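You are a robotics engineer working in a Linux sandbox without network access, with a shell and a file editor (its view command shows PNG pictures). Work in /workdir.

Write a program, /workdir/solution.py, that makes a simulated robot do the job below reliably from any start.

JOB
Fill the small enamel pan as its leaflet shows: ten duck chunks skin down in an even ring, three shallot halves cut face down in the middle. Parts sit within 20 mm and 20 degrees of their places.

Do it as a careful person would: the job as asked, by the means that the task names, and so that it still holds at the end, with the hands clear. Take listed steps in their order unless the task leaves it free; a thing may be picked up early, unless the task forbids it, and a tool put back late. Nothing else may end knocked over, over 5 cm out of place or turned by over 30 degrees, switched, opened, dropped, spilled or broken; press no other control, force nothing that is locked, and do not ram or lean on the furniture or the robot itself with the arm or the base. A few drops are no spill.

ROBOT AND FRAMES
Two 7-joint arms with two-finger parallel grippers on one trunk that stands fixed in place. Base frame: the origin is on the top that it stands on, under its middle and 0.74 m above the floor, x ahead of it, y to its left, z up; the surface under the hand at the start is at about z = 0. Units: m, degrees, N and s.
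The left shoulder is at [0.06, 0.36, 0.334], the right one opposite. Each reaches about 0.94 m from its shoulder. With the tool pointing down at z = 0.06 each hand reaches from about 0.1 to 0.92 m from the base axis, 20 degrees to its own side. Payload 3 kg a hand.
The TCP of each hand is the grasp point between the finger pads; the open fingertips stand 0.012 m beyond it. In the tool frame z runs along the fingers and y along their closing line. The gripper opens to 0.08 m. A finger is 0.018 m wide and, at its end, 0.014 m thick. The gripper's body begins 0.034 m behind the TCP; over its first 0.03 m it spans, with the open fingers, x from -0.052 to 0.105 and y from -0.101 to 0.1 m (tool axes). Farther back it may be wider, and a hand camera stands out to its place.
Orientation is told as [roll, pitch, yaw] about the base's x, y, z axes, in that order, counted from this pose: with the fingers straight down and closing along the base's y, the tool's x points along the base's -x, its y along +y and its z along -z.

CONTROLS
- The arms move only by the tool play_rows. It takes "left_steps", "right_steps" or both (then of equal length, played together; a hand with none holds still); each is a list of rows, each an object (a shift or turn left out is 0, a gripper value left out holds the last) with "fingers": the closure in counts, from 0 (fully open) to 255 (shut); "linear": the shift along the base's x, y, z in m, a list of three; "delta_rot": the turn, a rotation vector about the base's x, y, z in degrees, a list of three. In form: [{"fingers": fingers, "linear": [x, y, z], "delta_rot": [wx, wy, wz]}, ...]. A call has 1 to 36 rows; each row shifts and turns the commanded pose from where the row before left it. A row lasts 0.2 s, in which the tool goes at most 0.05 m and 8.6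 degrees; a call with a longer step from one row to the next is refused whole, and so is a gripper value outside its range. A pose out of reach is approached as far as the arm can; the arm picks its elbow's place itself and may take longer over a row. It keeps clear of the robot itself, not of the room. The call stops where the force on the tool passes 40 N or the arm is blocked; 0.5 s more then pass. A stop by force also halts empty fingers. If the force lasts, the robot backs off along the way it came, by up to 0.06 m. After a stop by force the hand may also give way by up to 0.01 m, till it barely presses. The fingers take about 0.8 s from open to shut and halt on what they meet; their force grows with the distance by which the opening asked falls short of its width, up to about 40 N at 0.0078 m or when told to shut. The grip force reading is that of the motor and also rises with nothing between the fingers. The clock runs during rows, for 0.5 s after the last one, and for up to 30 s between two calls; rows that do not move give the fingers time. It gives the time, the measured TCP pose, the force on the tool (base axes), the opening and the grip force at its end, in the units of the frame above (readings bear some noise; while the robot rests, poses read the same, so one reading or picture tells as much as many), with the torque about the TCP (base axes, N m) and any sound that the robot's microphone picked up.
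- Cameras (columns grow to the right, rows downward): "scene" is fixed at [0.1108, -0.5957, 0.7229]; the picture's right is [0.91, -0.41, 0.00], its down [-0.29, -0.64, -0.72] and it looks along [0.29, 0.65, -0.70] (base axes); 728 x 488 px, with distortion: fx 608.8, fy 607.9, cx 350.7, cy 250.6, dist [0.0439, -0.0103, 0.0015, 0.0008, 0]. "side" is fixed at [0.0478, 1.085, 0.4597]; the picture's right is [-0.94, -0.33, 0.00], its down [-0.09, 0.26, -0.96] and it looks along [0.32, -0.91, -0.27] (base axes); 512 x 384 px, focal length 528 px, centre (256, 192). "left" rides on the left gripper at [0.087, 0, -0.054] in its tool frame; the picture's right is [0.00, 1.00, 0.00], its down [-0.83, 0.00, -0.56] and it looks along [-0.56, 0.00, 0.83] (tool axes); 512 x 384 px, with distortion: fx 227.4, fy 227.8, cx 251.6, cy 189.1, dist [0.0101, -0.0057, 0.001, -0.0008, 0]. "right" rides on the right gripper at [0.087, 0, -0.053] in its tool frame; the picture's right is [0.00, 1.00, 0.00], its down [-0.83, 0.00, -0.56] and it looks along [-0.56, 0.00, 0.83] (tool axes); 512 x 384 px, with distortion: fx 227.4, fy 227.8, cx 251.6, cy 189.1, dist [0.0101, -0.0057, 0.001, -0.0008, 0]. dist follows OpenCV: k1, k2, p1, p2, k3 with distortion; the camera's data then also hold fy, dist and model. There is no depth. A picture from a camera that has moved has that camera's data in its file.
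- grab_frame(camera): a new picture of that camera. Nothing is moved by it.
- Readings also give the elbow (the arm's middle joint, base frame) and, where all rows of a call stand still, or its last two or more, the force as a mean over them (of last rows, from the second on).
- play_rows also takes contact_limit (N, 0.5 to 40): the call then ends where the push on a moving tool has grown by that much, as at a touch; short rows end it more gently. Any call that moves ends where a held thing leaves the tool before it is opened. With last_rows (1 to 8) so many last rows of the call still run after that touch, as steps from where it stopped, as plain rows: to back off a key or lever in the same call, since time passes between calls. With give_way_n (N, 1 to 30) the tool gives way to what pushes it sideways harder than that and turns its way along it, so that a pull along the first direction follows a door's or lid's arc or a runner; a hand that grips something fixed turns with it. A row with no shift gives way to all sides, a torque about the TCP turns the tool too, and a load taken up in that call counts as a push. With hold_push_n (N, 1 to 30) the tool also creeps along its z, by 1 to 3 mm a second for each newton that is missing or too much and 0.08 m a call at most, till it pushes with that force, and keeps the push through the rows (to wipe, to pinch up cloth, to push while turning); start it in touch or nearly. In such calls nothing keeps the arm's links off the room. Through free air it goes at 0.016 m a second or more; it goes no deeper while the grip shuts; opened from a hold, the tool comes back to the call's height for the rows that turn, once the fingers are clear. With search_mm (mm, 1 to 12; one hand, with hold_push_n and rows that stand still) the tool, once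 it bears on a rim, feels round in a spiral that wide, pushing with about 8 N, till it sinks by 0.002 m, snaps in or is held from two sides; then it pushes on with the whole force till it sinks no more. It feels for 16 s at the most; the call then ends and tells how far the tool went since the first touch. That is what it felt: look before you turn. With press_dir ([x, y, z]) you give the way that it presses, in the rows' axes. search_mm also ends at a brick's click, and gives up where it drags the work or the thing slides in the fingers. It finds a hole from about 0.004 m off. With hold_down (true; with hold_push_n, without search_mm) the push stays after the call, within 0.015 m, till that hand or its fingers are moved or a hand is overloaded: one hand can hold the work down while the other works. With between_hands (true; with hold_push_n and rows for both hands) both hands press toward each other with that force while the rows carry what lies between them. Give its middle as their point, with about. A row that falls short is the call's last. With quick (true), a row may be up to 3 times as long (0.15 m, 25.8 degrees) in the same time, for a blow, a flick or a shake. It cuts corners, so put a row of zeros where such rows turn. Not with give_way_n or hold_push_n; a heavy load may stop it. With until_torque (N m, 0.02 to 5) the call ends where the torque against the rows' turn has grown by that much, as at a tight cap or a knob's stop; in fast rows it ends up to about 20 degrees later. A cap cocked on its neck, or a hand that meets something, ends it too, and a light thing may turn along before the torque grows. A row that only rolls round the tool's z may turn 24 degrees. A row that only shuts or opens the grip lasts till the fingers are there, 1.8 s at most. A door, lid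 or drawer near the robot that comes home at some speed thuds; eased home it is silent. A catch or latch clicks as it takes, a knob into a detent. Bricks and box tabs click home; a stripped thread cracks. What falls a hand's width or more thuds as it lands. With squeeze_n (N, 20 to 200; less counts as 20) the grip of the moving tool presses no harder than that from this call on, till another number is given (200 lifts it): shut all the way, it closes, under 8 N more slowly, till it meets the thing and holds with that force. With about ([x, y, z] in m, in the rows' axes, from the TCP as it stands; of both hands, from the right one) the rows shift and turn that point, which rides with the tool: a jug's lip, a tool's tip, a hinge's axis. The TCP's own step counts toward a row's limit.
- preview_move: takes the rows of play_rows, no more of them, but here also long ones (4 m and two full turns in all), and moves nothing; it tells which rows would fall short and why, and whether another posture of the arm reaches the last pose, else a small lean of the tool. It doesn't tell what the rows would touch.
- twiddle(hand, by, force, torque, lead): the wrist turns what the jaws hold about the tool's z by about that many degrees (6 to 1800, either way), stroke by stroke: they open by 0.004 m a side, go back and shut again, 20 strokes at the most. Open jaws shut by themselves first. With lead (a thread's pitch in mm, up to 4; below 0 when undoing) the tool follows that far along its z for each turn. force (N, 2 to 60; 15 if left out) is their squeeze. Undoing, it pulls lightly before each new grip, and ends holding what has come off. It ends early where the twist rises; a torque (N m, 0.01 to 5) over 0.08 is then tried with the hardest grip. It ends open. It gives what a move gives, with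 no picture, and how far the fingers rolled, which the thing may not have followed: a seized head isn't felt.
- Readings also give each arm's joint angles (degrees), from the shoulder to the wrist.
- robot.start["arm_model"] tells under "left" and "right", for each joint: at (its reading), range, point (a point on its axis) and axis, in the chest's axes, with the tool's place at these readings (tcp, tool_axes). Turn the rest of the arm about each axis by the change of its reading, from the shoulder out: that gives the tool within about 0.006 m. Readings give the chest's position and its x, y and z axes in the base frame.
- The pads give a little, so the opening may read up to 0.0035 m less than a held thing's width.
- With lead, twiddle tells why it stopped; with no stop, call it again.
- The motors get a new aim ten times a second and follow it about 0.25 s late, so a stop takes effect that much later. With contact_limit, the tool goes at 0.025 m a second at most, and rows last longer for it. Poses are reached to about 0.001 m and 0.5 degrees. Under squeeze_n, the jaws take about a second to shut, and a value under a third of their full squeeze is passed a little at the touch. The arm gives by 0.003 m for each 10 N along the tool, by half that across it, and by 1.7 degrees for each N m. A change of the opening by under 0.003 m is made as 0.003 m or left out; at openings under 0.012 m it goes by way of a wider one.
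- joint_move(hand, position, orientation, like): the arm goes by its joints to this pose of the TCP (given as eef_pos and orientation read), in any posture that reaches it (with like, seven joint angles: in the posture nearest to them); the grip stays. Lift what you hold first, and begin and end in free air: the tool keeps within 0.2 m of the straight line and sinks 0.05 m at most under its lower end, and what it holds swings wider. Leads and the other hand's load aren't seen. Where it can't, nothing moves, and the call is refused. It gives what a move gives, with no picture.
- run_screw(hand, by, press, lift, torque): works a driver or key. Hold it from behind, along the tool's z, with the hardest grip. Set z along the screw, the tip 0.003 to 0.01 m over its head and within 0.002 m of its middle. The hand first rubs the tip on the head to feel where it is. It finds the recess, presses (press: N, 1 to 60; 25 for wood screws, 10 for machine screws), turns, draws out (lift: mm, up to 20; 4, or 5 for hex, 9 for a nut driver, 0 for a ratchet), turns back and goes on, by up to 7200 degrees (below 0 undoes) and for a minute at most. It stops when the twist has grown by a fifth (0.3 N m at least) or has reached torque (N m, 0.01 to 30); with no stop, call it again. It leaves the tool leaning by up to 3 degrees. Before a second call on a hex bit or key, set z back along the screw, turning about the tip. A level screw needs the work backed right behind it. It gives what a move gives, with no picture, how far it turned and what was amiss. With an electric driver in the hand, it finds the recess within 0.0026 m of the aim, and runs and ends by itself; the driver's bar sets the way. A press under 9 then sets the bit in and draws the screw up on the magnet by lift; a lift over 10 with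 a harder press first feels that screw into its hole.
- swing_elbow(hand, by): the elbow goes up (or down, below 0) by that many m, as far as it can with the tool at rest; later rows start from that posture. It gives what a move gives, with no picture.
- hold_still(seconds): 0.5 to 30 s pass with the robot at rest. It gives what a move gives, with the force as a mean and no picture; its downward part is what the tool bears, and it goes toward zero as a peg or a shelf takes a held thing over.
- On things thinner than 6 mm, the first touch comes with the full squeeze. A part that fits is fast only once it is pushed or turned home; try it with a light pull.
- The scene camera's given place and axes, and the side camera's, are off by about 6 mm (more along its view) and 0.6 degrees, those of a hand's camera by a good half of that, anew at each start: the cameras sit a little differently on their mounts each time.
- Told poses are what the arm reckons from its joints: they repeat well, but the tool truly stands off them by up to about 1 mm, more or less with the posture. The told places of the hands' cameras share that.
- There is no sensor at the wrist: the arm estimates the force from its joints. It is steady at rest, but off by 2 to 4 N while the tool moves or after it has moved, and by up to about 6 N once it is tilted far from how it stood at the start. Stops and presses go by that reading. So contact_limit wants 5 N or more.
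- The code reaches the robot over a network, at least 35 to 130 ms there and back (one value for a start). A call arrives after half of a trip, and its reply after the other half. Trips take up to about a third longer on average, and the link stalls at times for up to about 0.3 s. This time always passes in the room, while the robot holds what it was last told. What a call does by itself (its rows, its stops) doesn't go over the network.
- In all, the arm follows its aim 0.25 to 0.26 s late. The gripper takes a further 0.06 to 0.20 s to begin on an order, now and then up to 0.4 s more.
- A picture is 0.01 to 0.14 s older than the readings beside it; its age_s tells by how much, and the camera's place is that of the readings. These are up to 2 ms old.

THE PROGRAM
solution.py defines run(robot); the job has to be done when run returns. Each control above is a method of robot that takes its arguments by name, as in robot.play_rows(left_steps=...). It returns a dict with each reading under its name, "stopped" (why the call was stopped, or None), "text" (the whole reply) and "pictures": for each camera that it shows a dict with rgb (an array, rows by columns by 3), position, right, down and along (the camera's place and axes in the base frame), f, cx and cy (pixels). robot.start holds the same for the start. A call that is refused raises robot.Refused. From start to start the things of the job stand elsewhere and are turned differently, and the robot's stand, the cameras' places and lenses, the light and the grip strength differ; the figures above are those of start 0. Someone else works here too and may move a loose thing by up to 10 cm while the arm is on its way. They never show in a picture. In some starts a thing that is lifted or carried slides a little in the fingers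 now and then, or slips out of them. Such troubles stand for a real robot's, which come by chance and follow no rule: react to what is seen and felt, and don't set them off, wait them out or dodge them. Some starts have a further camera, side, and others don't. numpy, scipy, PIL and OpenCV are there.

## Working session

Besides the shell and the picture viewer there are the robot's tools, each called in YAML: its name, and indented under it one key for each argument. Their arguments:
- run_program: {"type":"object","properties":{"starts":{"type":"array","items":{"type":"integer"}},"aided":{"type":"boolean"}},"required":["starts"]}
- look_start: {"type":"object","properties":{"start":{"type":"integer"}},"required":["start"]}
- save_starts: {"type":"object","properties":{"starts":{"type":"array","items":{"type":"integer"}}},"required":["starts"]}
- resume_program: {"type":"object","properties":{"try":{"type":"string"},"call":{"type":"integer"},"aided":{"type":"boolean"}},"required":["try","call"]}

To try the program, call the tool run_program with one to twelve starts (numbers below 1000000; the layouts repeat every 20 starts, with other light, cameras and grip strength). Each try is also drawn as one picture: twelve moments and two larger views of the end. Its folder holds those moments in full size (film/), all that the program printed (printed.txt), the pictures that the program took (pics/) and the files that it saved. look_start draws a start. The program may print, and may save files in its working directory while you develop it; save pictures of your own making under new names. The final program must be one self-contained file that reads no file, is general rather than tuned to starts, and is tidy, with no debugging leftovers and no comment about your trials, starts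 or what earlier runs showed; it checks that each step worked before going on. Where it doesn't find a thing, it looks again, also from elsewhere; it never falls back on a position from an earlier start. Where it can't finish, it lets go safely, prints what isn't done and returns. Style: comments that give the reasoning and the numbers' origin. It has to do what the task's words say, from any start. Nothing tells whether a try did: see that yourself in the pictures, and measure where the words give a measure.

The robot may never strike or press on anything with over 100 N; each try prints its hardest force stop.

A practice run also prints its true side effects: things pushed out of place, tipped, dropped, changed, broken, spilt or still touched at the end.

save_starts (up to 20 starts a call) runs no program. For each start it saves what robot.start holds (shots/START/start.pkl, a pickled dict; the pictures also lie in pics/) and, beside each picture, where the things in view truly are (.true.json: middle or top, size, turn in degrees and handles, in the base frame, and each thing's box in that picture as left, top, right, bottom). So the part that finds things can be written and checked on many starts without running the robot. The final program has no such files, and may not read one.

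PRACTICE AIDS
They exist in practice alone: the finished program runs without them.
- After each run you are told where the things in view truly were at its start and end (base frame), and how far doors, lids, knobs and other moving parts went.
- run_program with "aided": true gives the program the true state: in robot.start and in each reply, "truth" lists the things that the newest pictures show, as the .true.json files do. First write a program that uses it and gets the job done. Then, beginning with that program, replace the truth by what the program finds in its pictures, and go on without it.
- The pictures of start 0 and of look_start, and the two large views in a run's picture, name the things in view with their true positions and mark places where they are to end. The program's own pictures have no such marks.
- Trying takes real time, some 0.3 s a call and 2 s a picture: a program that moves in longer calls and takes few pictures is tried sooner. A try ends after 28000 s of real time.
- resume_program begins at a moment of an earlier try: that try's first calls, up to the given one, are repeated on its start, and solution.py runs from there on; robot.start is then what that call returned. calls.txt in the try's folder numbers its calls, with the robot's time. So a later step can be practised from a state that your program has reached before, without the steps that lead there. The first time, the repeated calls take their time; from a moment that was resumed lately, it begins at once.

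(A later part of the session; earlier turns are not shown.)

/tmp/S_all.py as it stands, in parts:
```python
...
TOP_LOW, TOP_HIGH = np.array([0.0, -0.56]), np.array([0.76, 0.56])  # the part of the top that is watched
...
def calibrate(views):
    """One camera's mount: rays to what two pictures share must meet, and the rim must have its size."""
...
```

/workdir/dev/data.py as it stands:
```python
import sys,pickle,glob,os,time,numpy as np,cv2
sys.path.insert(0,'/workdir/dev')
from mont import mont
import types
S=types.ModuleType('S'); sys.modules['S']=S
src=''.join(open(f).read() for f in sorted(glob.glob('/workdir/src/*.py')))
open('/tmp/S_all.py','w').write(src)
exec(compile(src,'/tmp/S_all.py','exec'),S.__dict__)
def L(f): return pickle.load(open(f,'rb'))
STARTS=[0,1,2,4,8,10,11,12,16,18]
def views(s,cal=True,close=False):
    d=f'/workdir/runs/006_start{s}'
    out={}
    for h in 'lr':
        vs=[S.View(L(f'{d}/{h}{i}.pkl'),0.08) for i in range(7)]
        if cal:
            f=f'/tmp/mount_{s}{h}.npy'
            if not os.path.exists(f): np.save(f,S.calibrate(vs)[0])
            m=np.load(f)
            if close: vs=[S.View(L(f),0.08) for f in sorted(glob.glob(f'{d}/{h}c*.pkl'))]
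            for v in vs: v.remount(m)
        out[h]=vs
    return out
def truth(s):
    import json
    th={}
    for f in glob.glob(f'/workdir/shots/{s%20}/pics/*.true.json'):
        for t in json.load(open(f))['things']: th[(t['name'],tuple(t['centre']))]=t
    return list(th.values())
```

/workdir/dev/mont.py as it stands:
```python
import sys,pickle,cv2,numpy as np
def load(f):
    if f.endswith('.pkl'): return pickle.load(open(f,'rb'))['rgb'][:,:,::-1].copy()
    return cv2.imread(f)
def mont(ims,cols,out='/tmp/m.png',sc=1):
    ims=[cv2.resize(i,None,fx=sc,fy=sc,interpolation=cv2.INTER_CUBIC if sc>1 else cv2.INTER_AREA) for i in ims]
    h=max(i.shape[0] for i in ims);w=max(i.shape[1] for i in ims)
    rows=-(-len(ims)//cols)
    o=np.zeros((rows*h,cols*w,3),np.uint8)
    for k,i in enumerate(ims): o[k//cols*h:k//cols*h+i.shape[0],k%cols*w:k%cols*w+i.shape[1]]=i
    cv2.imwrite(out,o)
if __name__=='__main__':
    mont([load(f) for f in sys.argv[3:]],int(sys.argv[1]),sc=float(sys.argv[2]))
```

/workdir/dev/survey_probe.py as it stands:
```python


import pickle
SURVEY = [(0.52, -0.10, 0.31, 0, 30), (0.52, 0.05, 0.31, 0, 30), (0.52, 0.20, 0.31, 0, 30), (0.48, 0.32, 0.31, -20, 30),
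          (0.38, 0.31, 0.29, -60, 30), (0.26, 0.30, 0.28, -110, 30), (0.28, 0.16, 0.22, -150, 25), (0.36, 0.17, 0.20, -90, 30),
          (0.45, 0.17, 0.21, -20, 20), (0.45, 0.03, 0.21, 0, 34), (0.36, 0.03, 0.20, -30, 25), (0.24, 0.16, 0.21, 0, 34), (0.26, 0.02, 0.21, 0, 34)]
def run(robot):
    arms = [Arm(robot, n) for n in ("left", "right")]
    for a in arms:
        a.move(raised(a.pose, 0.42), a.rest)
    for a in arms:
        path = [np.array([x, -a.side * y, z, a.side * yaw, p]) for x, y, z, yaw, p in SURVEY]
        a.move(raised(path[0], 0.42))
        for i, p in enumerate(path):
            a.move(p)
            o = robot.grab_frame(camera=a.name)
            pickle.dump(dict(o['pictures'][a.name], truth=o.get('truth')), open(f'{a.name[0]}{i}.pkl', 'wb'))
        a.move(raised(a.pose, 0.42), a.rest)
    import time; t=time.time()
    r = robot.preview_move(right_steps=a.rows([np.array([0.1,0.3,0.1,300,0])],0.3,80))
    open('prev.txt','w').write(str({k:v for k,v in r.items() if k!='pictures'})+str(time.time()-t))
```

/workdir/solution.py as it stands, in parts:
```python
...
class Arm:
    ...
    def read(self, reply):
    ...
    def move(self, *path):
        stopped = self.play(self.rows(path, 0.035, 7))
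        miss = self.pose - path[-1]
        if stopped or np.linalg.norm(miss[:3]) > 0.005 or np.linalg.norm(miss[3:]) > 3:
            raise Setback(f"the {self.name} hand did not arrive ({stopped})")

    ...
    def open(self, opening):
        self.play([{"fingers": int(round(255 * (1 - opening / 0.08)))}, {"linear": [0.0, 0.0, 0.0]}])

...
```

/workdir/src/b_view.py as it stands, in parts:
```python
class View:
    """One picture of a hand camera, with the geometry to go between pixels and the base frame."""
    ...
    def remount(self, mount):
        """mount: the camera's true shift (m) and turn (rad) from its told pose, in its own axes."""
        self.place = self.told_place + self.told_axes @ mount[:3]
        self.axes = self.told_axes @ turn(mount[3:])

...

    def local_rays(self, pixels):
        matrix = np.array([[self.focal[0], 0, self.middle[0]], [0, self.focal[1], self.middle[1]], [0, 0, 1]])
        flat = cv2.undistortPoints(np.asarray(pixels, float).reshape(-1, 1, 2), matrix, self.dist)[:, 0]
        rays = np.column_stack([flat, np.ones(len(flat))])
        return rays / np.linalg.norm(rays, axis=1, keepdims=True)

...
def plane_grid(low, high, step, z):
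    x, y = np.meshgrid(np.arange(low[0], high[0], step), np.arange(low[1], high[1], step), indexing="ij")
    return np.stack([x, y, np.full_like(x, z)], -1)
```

run_program:
  starts: [1,2,8,16,5,13]
  aided: true

```text
start 1: the program crashed; ended at 18 s after 8 calls; force stops 0; side effects: none; picture: runs/007_start1/film.png
truly, at the start (base frame, m): small enamel pan middle [0.36, 0.007, 0.022], turned -90.0 degrees; smoked duck chunk middle [0.237, 0.226, 0.022], turned 100.0 degrees; smoked duck chunk middle [0.275, 0.176, 0.022], turned -80.0 degrees; smoked duck chunk middle [0.311, 0.229, 0.022], turned 92.0 degrees; smoked duck chunk middle [0.349, 0.178, 0.022], turned 86.0 degrees; smoked duck chunk middle [0.385, 0.231, 0.022], turned -101.0 degrees; smoked duck chunk middle [0.423, 0.18, 0.022], turned 89.0 degrees; smoked duck chunk middle [0.249, -0.226, 0.022], turned 87.0 degrees; smoked duck chunk middle [0.286, -0.174, 0.022], turned -103.0 degrees; smoked duck chunk middle [0.323, -0.226, 0.022], turned 77.0 degrees; smoked duck chunk middle [0.36, -0.174, 0.022], turned 104.0 degrees; halved shallot middle [0.397, -0.226, 0.02], turned 90.0 degrees; halved shallot middle [0.434, -0.174, 0.02], turned 140.0 degrees; halved shallot middle [0.422, -0.293, 0.01], turned 99.0 degrees; duck pan leaflet middle [0.635, 0.014, 0.133], turned -89.0 degrees; pasta press leaflet middle [0.619, -0.49, 0.133], turned -90.0 degrees
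truly, at the end (base frame, m): small enamel pan middle [0.36, 0.007, 0.022], turned -90.0 degrees; smoked duck chunk middle [0.237, 0.226, 0.022], turned 100.0 degrees; smoked duck chunk middle [0.275, 0.176, 0.022], turned -80.0 degrees; smoked duck chunk middle [0.311, 0.229, 0.022], turned 92.0 degrees; smoked duck chunk middle [0.349, 0.178, 0.022], turned 86.0 degrees; smoked duck chunk middle [0.385, 0.231, 0.022], turned -101.0 degrees; smoked duck chunk middle [0.423, 0.18, 0.022], turned 89.0 degrees; smoked duck chunk middle [0.249, -0.226, 0.022], turned 87.0 degrees; smoked duck chunk middle [0.286, -0.174, 0.022], turned -103.0 degrees; smoked duck chunk middle [0.323, -0.226, 0.022], turned 77.0 degrees; smoked duck chunk middle [0.36, -0.174, 0.022], turned 104.0 degrees; halved shallot middle [0.397, -0.226, 0.02], turned 90.0 degrees; halved shallot middle [0.434, -0.174, 0.02], turned 140.0 degrees; halved shallot middle [0.422, -0.293, 0.01], turned 99.0 degrees; duck pan leaflet middle [0.635, 0.014, 0.133], turned -89.0 degrees; press barrel middle [0.435, -0.36, 0.038], turned -90.0 degrees
Traceback (most recent call last):
  File "solution.py", line 338, in run
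    a.move(p)
    ~~~~~~^^^
  File "solution.py", line 305, in move
    raise Setback(f"the {self.name} hand did not arrive ({stopped})")
<run_path>.Setback: the left hand did not arrive (None)

start 2: the program crashed; ended at 17 s after 8 calls; force stops 0; side effects: none; picture: runs/007_start2/film.png
truly, at the start (base frame, m): small enamel pan middle [0.316, 0.106, 0.022], turned -90.0 degrees; smoked duck chunk middle [0.232, 0.333, 0.022], turned 97.0 degrees; smoked duck chunk middle [0.267, 0.28, 0.022], turned -83.0 degrees; smoked duck chunk middle [0.306, 0.331, 0.022], turned 89.0 degrees; smoked duck chunk middle [0.341, 0.278, 0.022], turned 82.0 degrees; smoked duck chunk middle [0.38, 0.329, 0.022], turned -104.0 degrees; smoked duck chunk middle [0.415, 0.276, 0.022], turned 85.0 degrees; smoked duck chunk middle [0.251, -0.114, 0.022], turned 85.0 degrees; smoked duck chunk middle [0.29, -0.064, 0.022], turned -105.0 degrees; smoked duck chunk middle [0.325, -0.117, 0.022], turned 75.0 degrees; smoked duck chunk middle [0.364, -0.066, 0.022], turned 102.0 degrees; halved shallot middle [0.399, -0.119, 0.02], turned 88.0 degrees; halved shallot middle [0.438, -0.069, 0.02], turned 138.0 degrees; halved shallot middle [0.391, -0.19, 0.01], turned 166.0 degrees; duck pan leaflet middle [0.633, 0.058, 0.133], turned -92.0 degrees; wire smoker grid middle [0.397, 0.462, 0.015], turned -90.0 degrees
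truly, at the end (base frame, m): small enamel pan middle [0.316, 0.106, 0.022], turned -90.0 degrees; smoked duck chunk middle [0.232, 0.333, 0.022], turned 97.0 degrees; smoked duck chunk middle [0.267, 0.28, 0.022], turned -83.0 degrees; smoked duck chunk middle [0.306, 0.331, 0.022], turned 89.0 degrees; smoked duck chunk middle [0.341, 0.278, 0.022], turned 82.0 degrees; smoked duck chunk middle [0.38, 0.329, 0.022], turned -104.0 degrees; smoked duck chunk middle [0.415, 0.276, 0.022], turned 85.0 degrees; smoked duck chunk middle [0.251, -0.114, 0.022], turned 85.0 degrees; smoked duck chunk middle [0.29, -0.064, 0.022], turned -105.0 degrees; smoked duck chunk middle [0.325, -0.117, 0.022], turned 75.0 degrees; smoked duck chunk middle [0.364, -0.066, 0.022], turned 102.0 degrees; halved shallot middle [0.399, -0.119, 0.02], turned 88.0 degrees; halved shallot middle [0.438, -0.069, 0.02], turned 138.0 degrees; halved shallot middle [0.391, -0.19, 0.01], turned 166.0 degrees; press barrel middle [0.435, -0.26, 0.038], turned -90.0 degrees; pasta press leaflet middle [0.619, -0.39, 0.133], turned -90.0 degrees
Traceback (most recent call last):
  File "solution.py", line 338, in run
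    a.move(p)
    ~~~~~~^^^
  File "solution.py", line 305, in move
    raise Setback(f"the {self.name} hand did not arrive ({stopped})")
<run_path>.Setback: the left hand did not arrive (None)

start 8: the program crashed; ended at 18 s after 8 calls; force stops 0; side effects: none; picture: runs/007_start8/film.png
truly, at the start (base frame, m): small enamel pan middle [0.362, 0.105, 0.022], turned -89.0 degrees; smoked duck chunk middle [0.214, 0.332, 0.022], turned 98.0 degrees; smoked duck chunk middle [0.25, 0.279, 0.022], turned -82.0 degrees; smoked duck chunk middle [0.288, 0.331, 0.022], turned 90.0 degrees; smoked duck chunk middle [0.324, 0.278, 0.022], turned 83.0 degrees; smoked duck chunk middle [0.362, 0.33, 0.022], turned -103.0 degrees; smoked duck chunk middle [0.398, 0.277, 0.022], turned 86.0 degrees; smoked duck chunk middle [0.218, -0.138, 0.022], turned 86.0 degrees; smoked duck chunk middle [0.257, -0.088, 0.022], turned -104.0 degrees; smoked duck chunk middle [0.292, -0.141, 0.022], turned 76.0 degrees; smoked duck chunk middle [0.331, -0.09, 0.022], turned 102.0 degrees; halved shallot middle [0.366, -0.143, 0.02], turned 88.0 degrees; halved shallot middle [0.405, -0.092, 0.02], turned 138.0 degrees; halved shallot middle [0.44, -0.183, 0.016], turned 82.0 degrees; duck pan leaflet middle [0.631, 0.071, 0.133], turned -92.0 degrees; pasta press leaflet middle [0.619, -0.39, 0.133], turned -90.0 degrees
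truly, at the end (base frame, m): small enamel pan middle [0.362, 0.105, 0.022], turned -89.0 degrees; smoked duck chunk middle [0.214, 0.332, 0.022], turned 98.0 degrees; smoked duck chunk middle [0.25, 0.279, 0.022], turned -82.0 degrees; smoked duck chunk middle [0.288, 0.331, 0.022], turned 90.0 degrees; smoked duck chunk middle [0.324, 0.278, 0.022], turned 83.0 degrees; smoked duck chunk middle [0.362, 0.33, 0.022], turned -103.0 degrees; smoked duck chunk middle [0.398, 0.277, 0.022], turned 86.0 degrees; smoked duck chunk middle [0.218, -0.138, 0.022], turned 86.0 degrees; smoked duck chunk middle [0.257, -0.088, 0.022], turned -104.0 degrees; smoked duck chunk middle [0.292, -0.141, 0.022], turned 76.0 degrees; smoked duck chunk middle [0.331, -0.09, 0.022], turned 102.0 degrees; halved shallot middle [0.366, -0.143, 0.02], turned 88.0 degrees; halved shallot middle [0.405, -0.092, 0.02], turned 138.0 degrees; halved shallot middle [0.44, -0.183, 0.016], turned 82.0 degrees; press barrel middle [0.435, -0.26, 0.038], turned -90.0 degrees; pasta press leaflet middle [0.619, -0.39, 0.133], turned -90.0 degrees
Traceback (most recent call last):
  File "solution.py", line 338, in run
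    a.move(p)
    ~~~~~~^^^
  File "solution.py", line 305, in move
    raise Setback(f"the {self.name} hand did not arrive ({stopped})")
<run_path>.Setback: the left hand did not arrive (None)

start 16: the program crashed; ended at 17 s after 8 calls; force stops 0; side effects: none; picture: runs/007_start16/film.png
truly, at the start (base frame, m): small enamel pan middle [0.36, 0.1, 0.022], turned -90.0 degrees; smoked duck chunk middle [0.235, 0.318, 0.022], turned 102.0 degrees; smoked duck chunk middle [0.276, 0.269, 0.022], turned -78.0 degrees; smoked duck chunk middle [0.309, 0.323, 0.022], turned 94.0 degrees; smoked duck chunk middle [0.349, 0.274, 0.022], turned 88.0 degrees; smoked duck chunk middle [0.383, 0.328, 0.022], turned -99.0 degrees; smoked duck chunk middle [0.423, 0.278, 0.022], turned 91.0 degrees; smoked duck chunk middle [0.235, -0.125, 0.022], turned 85.0 degrees; smoked duck chunk middle [0.275, -0.074, 0.022], turned -105.0 degrees; smoked duck chunk middle [0.309, -0.128, 0.022], turned 75.0 degrees; smoked duck chunk middle [0.349, -0.077, 0.022], turned 102.0 degrees; halved shallot middle [0.383, -0.131, 0.02], turned 88.0 degrees; halved shallot middle [0.441, -0.077, 0.02], turned -95.0 degrees; halved shallot middle [0.524, -0.146, 0.01], turned 180.0 degrees; duck pan leaflet middle [0.63, 0.101, 0.133], turned -88.0 degrees; pasta press leaflet middle [0.619, -0.39, 0.133], turned -90.0 degrees
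truly, at the end (base frame, m): small enamel pan middle [0.36, 0.1, 0.022], turned -90.0 degrees; smoked duck chunk middle [0.235, 0.318, 0.022], turned 102.0 degrees; smoked duck chunk middle [0.276, 0.269, 0.022], turned -78.0 degrees; smoked duck chunk middle [0.309, 0.323, 0.022], turned 94.0 degrees; smoked duck chunk middle [0.349, 0.274, 0.022], turned 88.0 degrees; smoked duck chunk middle [0.383, 0.328, 0.022], turned -99.0 degrees; smoked duck chunk middle [0.423, 0.278, 0.022], turned 91.0 degrees; smoked duck chunk middle [0.235, -0.125, 0.022], turned 85.0 degrees; smoked duck chunk middle [0.275, -0.074, 0.022], turned -105.0 degrees; smoked duck chunk middle [0.309, -0.128, 0.022], turned 75.0 degrees; smoked duck chunk middle [0.349, -0.077, 0.022], turned 102.0 degrees; halved shallot middle [0.383, -0.131, 0.02], turned 88.0 degrees; halved shallot middle [0.441, -0.077, 0.02], turned -95.0 degrees; halved shallot middle [0.524, -0.146, 0.01], turned 180.0 degrees; press barrel middle [0.435, -0.26, 0.038], turned -90.0 degrees; pasta press leaflet middle [0.619, -0.39, 0.133], turned -90.0 degrees
Traceback (most recent call last):
  File "solution.py", line 338, in run
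    a.move(p)
    ~~~~~~^^^
  File "solution.py", line 305, in move
    raise Setback(f"the {self.name} hand did not arrive ({stopped})")
<run_path>.Setback: the left hand did not arrive (None)

start 5: the program crashed; ended at 18 s after 8 calls; force stops 0; side effects: none; picture: runs/007_start5/film.png
truly, at the start (base frame, m): small enamel pan middle [0.356, 0.1, 0.022], turned -88.0 degrees; smoked duck chunk middle [0.241, 0.325, 0.022], turned 101.0 degrees; smoked duck chunk middle [0.28, 0.274, 0.022], turned -79.0 degrees; smoked duck chunk middle [0.315, 0.328, 0.022], turned 93.0 degrees; smoked duck chunk middle [0.354, 0.278, 0.022], turned 87.0 degrees; smoked duck chunk middle [0.389, 0.331, 0.022], turned -100.0 degrees; smoked duck chunk middle [0.428, 0.281, 0.022], turned 89.0 degrees; smoked duck chunk middle [0.25, -0.134, 0.022], turned 85.0 degrees; smoked duck chunk middle [0.289, -0.083, 0.022], turned -105.0 degrees; smoked duck chunk middle [0.324, -0.137, 0.022], turned 75.0 degrees; smoked duck chunk middle [0.363, -0.086, 0.022], turned 102.0 degrees; halved shallot middle [0.398, -0.139, 0.02], turned 88.0 degrees; halved shallot middle [0.437, -0.089, 0.02], turned 138.0 degrees; halved shallot middle [0.472, -0.142, 0.02], turned -172.0 degrees; duck pan leaflet middle [0.629, 0.127, 0.133], turned -90.0 degrees; wire smoker grid middle [0.397, 0.462, 0.015], turned -90.0 degrees
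truly, at the end (base frame, m): small enamel pan middle [0.356, 0.1, 0.022], turned -88.0 degrees; smoked duck chunk middle [0.241, 0.325, 0.022], turned 101.0 degrees; smoked duck chunk middle [0.28, 0.274, 0.022], turned -79.0 degrees; smoked duck chunk middle [0.315, 0.328, 0.022], turned 93.0 degrees; smoked duck chunk middle [0.354, 0.278, 0.022], turned 87.0 degrees; smoked duck chunk middle [0.389, 0.331, 0.022], turned -100.0 degrees; smoked duck chunk middle [0.428, 0.281, 0.022], turned 89.0 degrees; smoked duck chunk middle [0.25, -0.134, 0.022], turned 85.0 degrees; smoked duck chunk middle [0.289, -0.083, 0.022], turned -105.0 degrees; smoked duck chunk middle [0.324, -0.137, 0.022], turned 75.0 degrees; smoked duck chunk middle [0.363, -0.086, 0.022], turned 102.0 degrees; halved shallot middle [0.398, -0.139, 0.02], turned 88.0 degrees; halved shallot middle [0.437, -0.089, 0.02], turned 138.0 degrees; halved shallot middle [0.472, -0.142, 0.02], turned -172.0 degrees; press barrel middle [0.435, -0.26, 0.038], turned -90.0 degrees; pasta press leaflet middle [0.619, -0.39, 0.133], turned -90.0 degrees
Traceback (most recent call last):
  File "solution.py", line 338, in run
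    a.move(p)
    ~~~~~~^^^
  File "solution.py", line 305, in move
    raise Setback(f"the {self.name} hand did not arrive ({stopped})")
<run_path>.Setback: the left hand did not arrive (None)

start 13: the program crashed; ended at 17 s after 8 calls; force stops 0; side effects: none; picture: runs/007_start13/film.png
truly, at the start (base frame, m): small enamel pan middle [0.348, -0.002, 0.022], turned -90.0 degrees; smoked duck chunk middle [0.154, 0.234, 0.022], turned 96.0 degrees; smoked duck chunk middle [0.189, 0.181, 0.022], turned -84.0 degrees; smoked duck chunk middle [0.228, 0.232, 0.022], turned 88.0 degrees; smoked duck chunk middle [0.263, 0.178, 0.022], turned 82.0 degrees; smoked duck chunk middle [0.302, 0.229, 0.022], turned -105.0 degrees; smoked duck chunk middle [0.337, 0.175, 0.022], turned 85.0 degrees; smoked duck chunk middle [0.209, -0.221, 0.022], turned 83.0 degrees; smoked duck chunk middle [0.25, -0.172, 0.022], turned -108.0 degrees; smoked duck chunk middle [0.282, -0.227, 0.022], turned 72.0 degrees; smoked duck chunk middle [0.324, -0.178, 0.022], turned 99.0 degrees; halved shallot middle [0.356, -0.233, 0.02], turned 85.0 degrees; halved shallot middle [0.403, -0.172, 0.02], turned 0.0 degrees; halved shallot middle [0.43, -0.24, 0.02], turned -175.0 degrees; duck pan leaflet middle [0.619, -0.013, 0.133], turned -90.0 degrees; press barrel middle [0.435, -0.36, 0.038], turned -90.0 degrees
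truly, at the end (base frame, m): small enamel pan middle [0.348, -0.002, 0.022], turned -90.0 degrees; smoked duck chunk middle [0.154, 0.234, 0.022], turned 96.0 degrees; smoked duck chunk middle [0.189, 0.181, 0.022], turned -84.0 degrees; smoked duck chunk middle [0.228, 0.232, 0.022], turned 88.0 degrees; smoked duck chunk middle [0.263, 0.178, 0.022], turned 82.0 degrees; smoked duck chunk middle [0.302, 0.229, 0.022], turned -105.0 degrees; smoked duck chunk middle [0.337, 0.175, 0.022], turned 85.0 degrees; smoked duck chunk middle [0.209, -0.221, 0.022], turned 83.0 degrees; smoked duck chunk middle [0.25, -0.172, 0.022], turned -108.0 degrees; smoked duck chunk middle [0.282, -0.227, 0.022], turned 72.0 degrees; smoked duck chunk middle [0.324, -0.178, 0.022], turned 99.0 degrees; halved shallot middle [0.356, -0.233, 0.02], turned 85.0 degrees; halved shallot middle [0.403, -0.172, 0.02], turned 0.0 degrees; halved shallot middle [0.43, -0.24, 0.02], turned -175.0 degrees; duck pan leaflet middle [0.619, -0.013, 0.133], turned -90.0 degrees; press barrel middle [0.435, -0.36, 0.038], turned -90.0 degrees
Traceback (most recent call last):
  File "solution.py", line 338, in run
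    a.move(p)
    ~~~~~~^^^
  File "solution.py", line 305, in move
    raise Setback(f"the {self.name} hand did not arrive ({stopped})")
<run_path>.Setback: the left hand did not arrive (None)
```

```bash
cd /workdir && cat runs/007_start1/calls.txt; python3 - <<'E'
s=open('dev/survey_probe.py').read()
s=s.replace("            a.move(p)\n","""            try: a.move(p)
            except Setback as e: print(e)
            open('log.txt','a').write(f"{a.name} {i} {np.round(a.pose-p,4)} {a.reply[a.name+'_joint angles']} {a.reply['t']} {a.reply['text'][:0]}\\n")
""")
s=s.replace("def run(robot):","_read=Arm.read\ndef read(s,r): s.reply=r; _read(s,r)\nArm.read=read\ndef run(robot):")
open('dev/survey_probe.py','w').write(s)
E
cat src/*.py dev/survey_probe.py > solution.py
```

```text
1 4.0 s play_rows
2 8.4 s play_rows
3 12.2 s play_rows
4 13.8 s play_rows
5 13.9 s grab_frame
6 15.7 s play_rows
7 15.9 s grab_frame
8 17.6 s play_rows
```

run_program:
  starts: [1]
  aided: true

```text
start 1: the program ran to its end; ended at 83 s after 59 calls; force stops 0; side effects: none; picture: runs/008_start1/film.png
truly, at the start (base frame, m): small enamel pan middle [0.36, 0.007, 0.022], turned -90.0 degrees; smoked duck chunk middle [0.237, 0.226, 0.022], turned 100.0 degrees; smoked duck chunk middle [0.275, 0.176, 0.022], turned -80.0 degrees; smoked duck chunk middle [0.311, 0.229, 0.022], turned 92.0 degrees; smoked duck chunk middle [0.349, 0.178, 0.022], turned 86.0 degrees; smoked duck chunk middle [0.385, 0.231, 0.022], turned -101.0 degrees; smoked duck chunk middle [0.423, 0.18, 0.022], turned 89.0 degrees; smoked duck chunk middle [0.249, -0.226, 0.022], turned 87.0 degrees; smoked duck chunk middle [0.286, -0.174, 0.022], turned -103.0 degrees;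 smoked duck chunk middle [0.323, -0.226, 0.022], turned 77.0 degrees; smoked duck chunk middle [0.36, -0.174, 0.022], turned 104.0 degrees; halved shallot middle [0.397, -0.226, 0.02], turned 90.0 degrees; halved shallot middle [0.434, -0.174, 0.02], turned 140.0 degrees; halved shallot middle [0.422, -0.293, 0.01], turned 99.0 degrees; duck pan leaflet middle [0.635, 0.014, 0.133], turned -89.0 degrees; pasta press leaflet middle [0.619, -0.49, 0.133], turned -90.0 degrees
truly, at the end (base frame, m): small enamel pan middle [0.36, 0.007, 0.022], turned -90.0 degrees; smoked duck chunk middle [0.237, 0.226, 0.022], turned 100.0 degrees; smoked duck chunk middle [0.275, 0.176, 0.022], turned -80.0 degrees; smoked duck chunk middle [0.311, 0.229, 0.022], turned 92.0 degrees; smoked duck chunk middle [0.349, 0.178, 0.022], turned 86.0 degrees; smoked duck chunk middle [0.385, 0.231, 0.022], turned -101.0 degrees; smoked duck chunk middle [0.423, 0.18, 0.022], turned 89.0 degrees; smoked duck chunk middle [0.249, -0.226, 0.022], turned 87.0 degrees; smoked duck chunk middle [0.286, -0.174, 0.022], turned -103.0 degrees; smoked duck chunk middle [0.323, -0.226, 0.022], turned 77.0 degrees; smoked duck chunk middle [0.36, -0.174, 0.022], turned 104.0 degrees; halved shallot middle [0.397, -0.226, 0.02], turned 90.0 degrees; halved shallot middle [0.434, -0.174, 0.02], turned 140.0 degrees; halved shallot middle [0.422, -0.293, 0.01], turned 99.0 degrees; lid thermometer middle [0.231, 0.581, 0.033], turned -90.0 degrees; vent cap middle [0.231, 0.541, 0.049], turned 90.0 degrees
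the left hand did not arrive (None)
the left hand did not arrive (None)
the left hand did not arrive (None)
the left hand did not arrive (None)
the right hand did not arrive (None)
the right hand did not arrive (None)
the right hand did not arrive (None)
the right hand did not arrive (None)
```

```bash
cd /workdir && cat runs/008_start1/log.txt; cut -c1-900 runs/008_start1/prev.txt
```

```text
left 0 [0.0003 0.0002 0.0006 0.1    0.2   ] [16.3, 15.0, 9.3, 100.3, 10.3, 92.4, 23.9] 13.8 
left 1 [-0.0004  0.0004  0.0004  0.1     0.2   ] [25.3, 29.9, 13.9, 79.4, 11.5, 95.4, 37.6] 15.7 
left 2 [-6.00e-04  2.23e-02 -2.00e-04  2.00e-01 -4.00e-01] [37.7, 58.8, 16.0, 31.2, 8.9, 110.9, 50.5] 17.8 
left 3 [ 3.770e-02  1.407e-01 -2.300e-03  1.970e+01 -3.000e-01] [38.3, 61.1, 16.7, 27.1, 8.0, 112.8, 50.6] 18.8 
left 4 [ 1.347e-01  1.297e-01  1.730e-02  5.920e+01 -2.000e-01] [36.1, 59.7, 22.7, 31.0, 3.3, 111.1, 51.3] 19.7 
left 5 [ 2.454e-01  1.165e-01  2.600e-02  1.050e+02 -2.000e-01] [38.1, 61.7, 22.3, 27.0, 2.4, 114.0, 48.3] 20.6 
left 6 [ 2.e-04 -7.e-04 -5.e-04  3.e-01  0.e+00] [34.5, 18.8, 41.7, 116.4, -41.5, 63.8, -50.7] 25.8 
left 7 [-0.0003  0.0005  0.0001  0.     -0.1   ] [42.4, 39.0, 29.3, 84.2, -27.3, 91.2, -12.5] 28.5 
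left 8 [6.e-04 1.e-04 8.e-04 2.e-01 1.e-01] [34.6, 38.9, 21.7, 80.7, -2.4, 79.4, 34.8] 31.7 
left 9 [ 0.0002  0.001  -0.0007 -0.2    -0.1   ] [20.4, 25.4, 19.9, 103.2, 13.1, 79.6, 34.9] 33.4 
left 10 [-0.0004 -0.0004 -0.0002 -0.2    -0.1   ] [25.4, 15.0, 25.4, 118.9, 2.2, 71.0, 19.9] 35.4 
left 11 [-0.0001 -0.0004  0.0007  0.1     0.    ] [33.7, 20.4, 30.5, 114.2, 22.1, 65.5, 51.7] 37.5 
left 12 [ 0.0001  0.0007 -0.001   0.1     0.    ] [24.7, 2.5, 27.4, 135.1, 27.5, 67.4, 36.1] 39.4 
right 0 [ 3.e-04 -1.e-04  9.e-04 -2.e-01 -2.e-01] [13.1, 15.0, 12.9, 100.5, 9.3, 92.0, 24.6] 51.0 
right 1 [-0.0002 -0.0002 -0.0005  0.      0.1   ] [22.8, 30.1, 17.2, 79.8, 10.2, 94.8, 38.3] 52.9 
right 2 [-0.0003 -0.024   0.      0.1     0.    ] [37.9, 62.1, 17.8, 25.2, 7.4, 113.9, 51.0] 54.9 
right 3 [ 3.900e-02 -1.432e-01 -1.000e-04 -1.990e+01  1.000e-01] [38.3, 63.2, 17.7, 23.1, 7.4, 114.9, 51.2] 56.1 
right 4 [ 1.373e-01 -1.329e-01  1.980e-02 -5.950e+01  1.000e-01] [38.4, 63.2, 17.7, 23.2, 7.3, 115.0, 50.9] 57.1 
right 5 [ 2.481e-01 -1.206e-01  2.850e-02 -1.061e+02 -2.000e-01] [39.3, 62.2, 17.5, 24.9, 6.2, 115.3, 48.2] 58.0 
right 6 [-9.e-04  6.e-04 -1.e-04  0.e+00  5.e-01] [34.8, 18.9, 41.7, 116.2, -41.8, 64.5, -50.7] 63.2 
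right 7 [ 0.0002 -0.0004 -0.0002  0.     -0.2   ] [42.3, 38.9, 29.3, 84.5, -27.5, 91.0, -12.5] 65.9 
right 8 [ 0.0008 -0.0002  0.0002  0.1     0.    ] [34.6, 39.0, 21.7, 80.7, -2.6, 79.4, 34.5] 69.0 
right 9 [-7.e-04 -1.e-04 -4.e-04 -1.e-01 -2.e-01] [20.4, 25.2, 20.0, 103.4, 13.2, 79.3, 35.2] 70.8 
right 10 [-3.e-04 -1.e-04 -1.e-04  1.e-01  2.e-01] [25.2, 15.0, 25.4, 118.8, 2.6, 71.1, 19.7] 72.7 
right 11 [ 8.e-04 -1.e-04 -2.e-04 -2.e-01  1.e-01] [33.6, 20.6, 30.5, 114.2, 22.0, 65.5, 51.7] 74.9 
right 12 [-0.0003 -0.0003  0.0001 -0.1     0.    ] [24.6, 2.4, 27.6, 135.0, 27.5, 67.6, 36.2] 76.8 
{'stopped': None, 'text': 'right hand would fall short: row 5, 6 (row 5: the arm would meet the other arm; short by 0.127 m and 43.0 degrees; no clear posture reaches the last pose from here)', 'right hand would fall short': 'row 5, 6 (row 5: the arm would meet the other arm; short by 0.127 m and 43.0 degrees; no clear posture reaches the last pose from here)', 'truth': [{'name': 'small enamel pan', 'centre': [0.36, 0.007, 0.022], 'size': [0.238, 0.296, 0.044], 'yaw': -90.0, 'tilt': 0, 'foot_top_z': [0.0, 0.045], 'handles': [[0.219, 0.006, 0.038], [0.501, 0.007, 0.038]]}, {'name': 'smoked duck chunk', 'centre': [0.237, 0.226, 0.022], 'size': [0.032, 0.024, 0.026], 'yaw': 100.0, 'tilt': 90, 'foot_top_z': [0.01, 0.034]}, {'name': 'smoked duck chunk', 'centre': [0.275, 0.176, 0.022], 'size': [0.032, 0.024, 0.026], 'yaw': -80.0, 'tilt': 90, 'foot_top_z': [0.01, 0.034]}, {'name': 'smoked duck
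```

```bash
cd /workdir && python3 - <<'E'
import re
s=open('dev/survey_probe.py').read()
s=re.sub(r"SURVEY = \[.*?\]\n","""SURVEY = [(0.27, 0.33, 0.27, 10, 34), (0.40, 0.33, 0.27, 20, 30), (0.52, 0.32, 0.31, 10, 30), (0.52, 0.19, 0.31, 0, 30),
          (0.52, 0.06, 0.31, 0, 30), (0.45, -0.03, 0.21, 0, 34), (0.45, -0.17, 0.21, -20, 20), (0.36, -0.20, 0.21, -90, 25),
          (0.28, -0.16, 0.22, -150, 25), (0.36, -0.03, 0.20, -60, 25), (0.24, -0.16, 0.21, 0, 34), (0.26, -0.02, 0.21, 0, 34)]
""",s,flags=re.S,count=1)
s=s.replace("-a.side * y","a.side * y")
s=s[:s.index("    import time; t=")]
open('dev/survey_probe.py','w').write(s)
E
cat src/*.py dev/survey_probe.py > solution.py
```

```text
(no output)
```

run_program:
  starts: [1,8,16,13]
  aided: true

```text
start 1: the program ran to its end; ended at 79 s after 54 calls; force stops 0; side effects: none; picture: runs/009_start1/film.png
truly, at the start (base frame, m): small enamel pan middle [0.36, 0.007, 0.022], turned -90.0 degrees; smoked duck chunk middle [0.237, 0.226, 0.022], turned 100.0 degrees; smoked duck chunk middle [0.275, 0.176, 0.022], turned -80.0 degrees; smoked duck chunk middle [0.311, 0.229, 0.022], turned 92.0 degrees; smoked duck chunk middle [0.349, 0.178, 0.022], turned 86.0 degrees; smoked duck chunk middle [0.385, 0.231, 0.022], turned -101.0 degrees; smoked duck chunk middle [0.423, 0.18, 0.022], turned 89.0 degrees; smoked duck chunk middle [0.249, -0.226, 0.022], turned 87.0 degrees; smoked duck chunk middle [0.286, -0.174, 0.022], turned -103.0 degrees; smoked duck chunk middle [0.323, -0.226, 0.022], turned 77.0 degrees; smoked duck chunk middle [0.36, -0.174, 0.022], turned 104.0 degrees; halved shallot middle [0.397, -0.226, 0.02], turned 90.0 degrees; halved shallot middle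 [0.434, -0.174, 0.02], turned 140.0 degrees; halved shallot middle [0.422, -0.293, 0.01], turned 99.0 degrees; duck pan leaflet middle [0.635, 0.014, 0.133], turned -89.0 degrees; pasta press leaflet middle [0.619, -0.49, 0.133], turned -90.0 degrees
truly, at the end (base frame, m): small enamel pan middle [0.36, 0.007, 0.022], turned -90.0 degrees; smoked duck chunk middle [0.237, 0.226, 0.022], turned 100.0 degrees; smoked duck chunk middle [0.275, 0.176, 0.022], turned -80.0 degrees; smoked duck chunk middle [0.311, 0.229, 0.022], turned 92.0 degrees; smoked duck chunk middle [0.349, 0.178, 0.022], turned 86.0 degrees; smoked duck chunk middle [0.385, 0.231, 0.022], turned -101.0 degrees; smoked duck chunk middle [0.423, 0.18, 0.022], turned 89.0 degrees; smoked duck chunk middle [0.249, -0.226, 0.022], turned 87.0 degrees; smoked duck chunk middle [0.286, -0.174, 0.022], turned -103.0 degrees; smoked duck chunk middle [0.323, -0.226, 0.022], turned 77.0 degrees; smoked duck chunk middle [0.36, -0.174, 0.022], turned 104.0 degrees; halved shallot middle [0.397, -0.226, 0.02], turned 90.0 degrees; halved shallot middle [0.434, -0.174, 0.02], turned 140.0 degrees; halved shallot middle [0.422, -0.293, 0.01], turned 99.0 degrees; lid thermometer middle [0.231, 0.581, 0.033], turned -90.0 degrees; vent cap middle [0.231, 0.541, 0.049], turned 90.0 degrees

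start 8: the program ran to its end; ended at 79 s after 54 calls; force stops 0; side effects: none; picture: runs/009_start8/film.png
truly, at the start (base frame, m): small enamel pan middle [0.362, 0.105, 0.022], turned -89.0 degrees; smoked duck chunk middle [0.214, 0.332, 0.022], turned 98.0 degrees; smoked duck chunk middle [0.25, 0.279, 0.022], turned -82.0 degrees; smoked duck chunk middle [0.288, 0.331, 0.022], turned 90.0 degrees; smoked duck chunk middle [0.324, 0.278, 0.022], turned 83.0 degrees; smoked duck chunk middle [0.362, 0.33, 0.022], turned -103.0 degrees; smoked duck chunk middle [0.398, 0.277, 0.022], turned 86.0 degrees; smoked duck chunk middle [0.218, -0.138, 0.022], turned 86.0 degrees; smoked duck chunk middle [0.257, -0.088, 0.022], turned -104.0 degrees; smoked duck chunk middle [0.292, -0.141, 0.022], turned 76.0 degrees; smoked duck chunk middle [0.331, -0.09, 0.022], turned 102.0 degrees; halved shallot middle [0.366, -0.143, 0.02], turned 88.0 degrees; halved shallot middle [0.405, -0.092, 0.02], turned 138.0 degrees; halved shallot middle [0.44, -0.183, 0.016], turned 82.0 degrees; duck pan leaflet middle [0.631, 0.071, 0.133], turned -92.0 degrees; pasta press leaflet middle [0.619, -0.39, 0.133], turned -90.0 degrees
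truly, at the end (base frame, m): small enamel pan middle [0.362, 0.105, 0.022], turned -89.0 degrees; smoked duck chunk middle [0.214, 0.332, 0.022], turned 98.0 degrees; smoked duck chunk middle [0.25, 0.279, 0.022], turned -82.0 degrees; smoked duck chunk middle [0.288, 0.331, 0.022], turned 90.0 degrees; smoked duck chunk middle [0.324, 0.278, 0.022], turned 83.0 degrees; smoked duck chunk middle [0.362, 0.33, 0.022], turned -103.0 degrees; smoked duck chunk middle [0.398, 0.277, 0.022], turned 86.0 degrees; smoked duck chunk middle [0.218, -0.138, 0.022], turned 86.0 degrees; smoked duck chunk middle [0.257, -0.088, 0.022], turned -104.0 degrees; smoked duck chunk middle [0.292, -0.141, 0.022], turned 76.0 degrees; smoked duck chunk middle [0.331, -0.09, 0.022], turned 102.0 degrees; halved shallot middle [0.366, -0.143, 0.02], turned 88.0 degrees; halved shallot middle [0.405, -0.092, 0.02], turned 138.0 degrees; halved shallot middle [0.44, -0.183, 0.016], turned 82.0 degrees; vent cap middle [0.231, 0.641, 0.049], turned 90.0 degrees; drip guard middle [0.397, 0.612, 0.019], turned -90.0 degrees

start 16: the program ran to its end; ended at 76 s after 54 calls; force stops 0; side effects: none; picture: runs/009_start16/film.png
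truly, at the start (base frame, m): small enamel pan middle [0.36, 0.1, 0.022], turned -90.0 degrees; smoked duck chunk middle [0.235, 0.318, 0.022], turned 102.0 degrees; smoked duck chunk middle [0.276, 0.269, 0.022], turned -78.0 degrees; smoked duck chunk middle [0.309, 0.323, 0.022], turned 94.0 degrees; smoked duck chunk middle [0.349, 0.274, 0.022], turned 88.0 degrees; smoked duck chunk middle [0.383, 0.328, 0.022], turned -99.0 degrees; smoked duck chunk middle [0.423, 0.278, 0.022], turned 91.0 degrees; smoked duck chunk middle [0.235, -0.125, 0.022], turned 85.0 degrees; smoked duck chunk middle [0.275, -0.074, 0.022], turned -105.0 degrees; smoked duck chunk middle [0.309, -0.128, 0.022], turned 75.0 degrees; smoked duck chunk middle [0.349, -0.077, 0.022], turned 102.0 degrees; halved shallot middle [0.383, -0.131, 0.02], turned 88.0 degrees; halved shallot middle [0.441, -0.077, 0.02], turned -95.0 degrees; halved shallot middle [0.524, -0.146, 0.01], turned 180.0 degrees; duck pan leaflet middle [0.63, 0.101, 0.133], turned -88.0 degrees; pasta press leaflet middle [0.619, -0.39, 0.133], turned -90.0 degrees
truly, at the end (base frame, m): small enamel pan middle [0.36, 0.1, 0.022], turned -90.0 degrees; smoked duck chunk middle [0.235, 0.318, 0.022], turned 102.0 degrees; smoked duck chunk middle [0.276, 0.269, 0.022], turned -78.0 degrees; smoked duck chunk middle [0.309, 0.323, 0.022], turned 94.0 degrees; smoked duck chunk middle [0.349, 0.274, 0.022], turned 88.0 degrees; smoked duck chunk middle [0.383, 0.328, 0.022], turned -99.0 degrees; smoked duck chunk middle [0.423, 0.278, 0.022], turned 91.0 degrees; smoked duck chunk middle [0.235, -0.125, 0.022], turned 85.0 degrees; smoked duck chunk middle [0.275, -0.074, 0.022], turned -105.0 degrees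; smoked duck chunk middle [0.309, -0.128, 0.022], turned 75.0 degrees; smoked duck chunk middle [0.349, -0.077, 0.022], turned 102.0 degrees; halved shallot middle [0.383, -0.131, 0.02], turned 88.0 degrees; halved shallot middle [0.441, -0.077, 0.02], turned -95.0 degrees; halved shallot middle [0.524, -0.146, 0.01], turned 180.0 degrees; vent cap middle [0.231, 0.641, 0.049], turned 90.0 degrees; drip guard middle [0.397, 0.612, 0.019], turned -90.0 degrees

start 13: the program ran to its end; ended at 75 s after 54 calls; force stops 0; side effects: none; picture: runs/009_start13/film.png
truly, at the start (base frame, m): small enamel pan middle [0.348, -0.002, 0.022], turned -90.0 degrees; smoked duck chunk middle [0.154, 0.234, 0.022], turned 96.0 degrees; smoked duck chunk middle [0.189, 0.181, 0.022], turned -84.0 degrees; smoked duck chunk middle [0.228, 0.232, 0.022], turned 88.0 degrees; smoked duck chunk middle [0.263, 0.178, 0.022], turned 82.0 degrees; smoked duck chunk middle [0.302, 0.229, 0.022], turned -105.0 degrees; smoked duck chunk middle [0.337, 0.175, 0.022], turned 85.0 degrees; smoked duck chunk middle [0.209, -0.221, 0.022], turned 83.0 degrees; smoked duck chunk middle [0.25, -0.172, 0.022], turned -108.0 degrees; smoked duck chunk middle [0.282, -0.227, 0.022], turned 72.0 degrees; smoked duck chunk middle [0.324, -0.178, 0.022], turned 99.0 degrees; halved shallot middle [0.356, -0.233, 0.02], turned 85.0 degrees; halved shallot middle [0.403, -0.172, 0.02], turned 0.0 degrees; halved shallot middle [0.43, -0.24, 0.02], turned -175.0 degrees; duck pan leaflet middle [0.619, -0.013, 0.133], turned -90.0 degrees; press barrel middle [0.435, -0.36, 0.038], turned -90.0 degrees
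truly, at the end (base frame, m): small enamel pan middle [0.348, -0.002, 0.022], turned -90.0 degrees; smoked duck chunk middle [0.154, 0.234, 0.022], turned 96.0 degrees; smoked duck chunk middle [0.189, 0.181, 0.022], turned -84.0 degrees; smoked duck chunk middle [0.228, 0.232, 0.022], turned 88.0 degrees; smoked duck chunk middle [0.263, 0.178, 0.022], turned 82.0 degrees; smoked duck chunk middle [0.302, 0.229, 0.022], turned -105.0 degrees; smoked duck chunk middle [0.337, 0.175, 0.022], turned 85.0 degrees; smoked duck chunk middle [0.209, -0.221, 0.022], turned 83.0 degrees; smoked duck chunk middle [0.25, -0.172, 0.022], turned -108.0 degrees; smoked duck chunk middle [0.282, -0.227, 0.022], turned 72.0 degrees; smoked duck chunk middle [0.324, -0.178, 0.022], turned 99.0 degrees; halved shallot middle [0.356, -0.233, 0.02], turned 85.0 degrees; halved shallot middle [0.403, -0.172, 0.02], turned 0.0 degrees; halved shallot middle [0.43, -0.24, 0.02], turned -175.0 degrees; lid thermometer middle [0.231, 0.581, 0.033], turned -90.0 degrees; vent cap middle [0.231, 0.541, 0.049], turned 90.0 degrees
```

```bash
cd /workdir && cat >> dev/data.py <<'E'
def survey(d):
    out={}
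    for h in 'lr':
        vs=[S.View(L(f'/workdir/runs/{d}/{h}{i}.pkl'),0.08) for i in range(12)]
        f=f'/tmp/mount_{d}{h}.npy'
        if not os.path.exists(f):
            t=time.time(); m,q=S.calibrate(vs); print('cal',np.round(m*1000,1),round(q,2),round(time.time()-t,1)); np.save(f,m)
        for v in vs: v.remount(np.load(f))
        out[h]=vs
    return out
def hcol(h,top=0.16):
    return cv2.applyColorMap(np.clip(h/top*255,0,255).astype(np.uint8),cv2.COLORMAP_TURBO)[::-1,::-1].copy()
E
cat > src/d_room.py <<'E'


CELL, CEILING = 0.002, 0.28  # the height map's grid, and a height above all that stands on the top
GRID = plane_grid(TOP_LOW, TOP_HIGH, CELL, 0.0)[..., :2]


def texture(view):
    """The picture's fine pattern at unit contrast, undistorted, with a fourth channel for 'seen'."""
    matrix = view.matrix()
    smaller = np.array([[0.75, 0, -0.125], [0, 0.75, -0.125], [0, 0, 1]]) @ matrix
    maps = cv2.initUndistortRectifyMap(matrix, view.dist, None, smaller, (384, 288), cv2.CV_32FC1)
    level = cv2.remap(cv2.GaussianBlur(np.log(view.rgb + np.float32(20)), (0, 0), 0.8), *maps, cv2.INTER_LINEAR)
    seen = cv2.erode(cv2.remap(view.open, *maps, cv2.INTER_NEAREST), np.ones((5, 5), np.uint8), borderValue=0)
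    fine = level - cv2.GaussianBlur(level, (0, 0), 2.5)
    fine /= np.sqrt(cv2.GaussianBlur(np.sum(fine ** 2, axis=2), (0, 0), 2) + 0.015 ** 2)[..., None]
    return smaller @ view.axes.T, np.dstack([fine * seen[..., None], seen.astype(np.float32)])


def stereo_heights(views):
    """A height map of all that stands on the top; what no two pictures see through counts as solid."""
    lenses, patterns = zip(*map(texture, views))
    back = cv2.WARP_INVERSE_MAP

    def from_plane(i, z):
        x, y, top = views[i].place
        return lenses[i] @ [[1, 0, -x], [0, 1, -y], [0, 0, z - top]]

    # Each pixel's height is the level at which its pattern best matches the nearest other pictures.
    surfaces = []
    for i, view in enumerate(views):
        spans = np.array([np.linalg.norm(other.place - view.place) for other in views])
        nearest = [j for j in np.argsort(spans) if spans[j] > 0.03][:6]
        best, surface = np.full((2, 288, 384), 0.2, np.float32)
        for z in view.place[2] - 1 / np.linspace(1 / (view.place[2] + 0.008), 1 / 0.14, 64):
            to_plane = np.linalg.inv(from_plane(i, z))
            others = sum(cv2.warpPerspective(patterns[j], from_plane(j, z) @ to_plane, (384, 288),
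                                             flags=cv2.INTER_LINEAR | back) for j in nearest)
            match = cv2.transform(others * patterns[i], np.array([[1.0, 1, 1, 0]]))
            match = cv2.GaussianBlur(match, (0, 0), 2) / (others[..., 3] + 1.5)
            surface[match > best] = z
            best = np.maximum(best, match)
        surfaces.append(np.where(best > 0.2, surface, np.float32(9)))

    # From the ceiling down, a column ends at its first solid cell or after its last free one.
    from_cells = [[0, CELL, TOP_LOW[0]], [CELL, 0, TOP_LOW[1]], [0, 0, 1]]
    heights, ended = np.full(GRID.shape[:2], CEILING, np.float32), np.zeros(GRID.shape[:2], bool)
    for z in np.arange(CEILING, 0, -0.003):
        free, solid = np.zeros((2,) + heights.shape, np.uint8)
        for i, surface in enumerate(surfaces):
            if z < views[i].place[2] - 0.05:
                seen = cv2.warpPerspective(surface, from_plane(i, z) @ from_cells, heights.shape[::-1],
                                           flags=cv2.INTER_NEAREST | back, borderValue=9)
                free += seen < z - 0.003
                solid += np.abs(seen - z) <= 0.003
        ended |= (solid >= 3) & (solid >= free)
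        heights[~ended & (free >= 2) & (free > solid)] = z - 0.003
    return cv2.medianBlur(heights, 5)
E
python3 - <<'E'
s=open('src/b_view.py').read()
s=s.replace('''    def local_rays(self, pixels):
        matrix = np.array([[self.focal[0], 0, self.middle[0]], [0, self.focal[1], self.middle[1]], [0, 0, 1]])
        flat = cv2.undistortPoints(np.asarray(pixels, float).reshape(-1, 1, 2), matrix, self.dist)[:, 0]
''','''    def matrix(self):
        return np.array([[self.focal[0], 0, self.middle[0]], [0, self.focal[1], self.middle[1]], [0, 0, 1]])

    def local_rays(self, pixels):
        flat = cv2.undistortPoints(np.asarray(pixels, float).reshape(-1, 1, 2), self.matrix(), self.dist)[:, 0]
''')
open('src/b_view.py','w').write(s)
E
cat > /tmp/st.py <<'E'
import sys; sys.path.insert(0,'/workdir/dev')
from data import *
ims=[]
for s in (1,8,16,13):
    V=survey(f'009_start{s}'); vs=V['l']+V['r']
    t=time.time(); h=S.stereo_heights(vs); print(time.time()-t); np.save(f'/tmp/h_{s}.npy',h)
    ims.append(hcol(h))
mont(ims,2,sc=1.4)
E
python3 /tmp/st.py
```

```text
cal [-2.9 -0.4  1.5 -4.6  6.1 -5.5] 0.66 4.6
cal [ 3.7 -0.8 -1.7 -2.4  3.1 -2.9] 0.71 4.5
14.842086553573608
cal [-1.3 -1.1  1.5 -2.4 -1.5 -4.1] 0.68 3.9
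cal [-2.1  4.6  5.2  1.9  1.  -4.9] 0.71 4.3
12.443794250488281
cal [-2.1 -1.7 -3.3 -1.4 -4.2 -4.7] 0.64 4.2
cal [-5.6 -1.9 -3.4  0.4  3.2 -0.9] 0.77 3.2
12.13014006614685
cal [ 5.6 -2.7 -1.3  3.6  0.7 -0.2] 0.55 4.5
cal [-0.9  4.2 -0.3  1.8  3.1  4.2] 0.7 4.1
15.279533863067627
```

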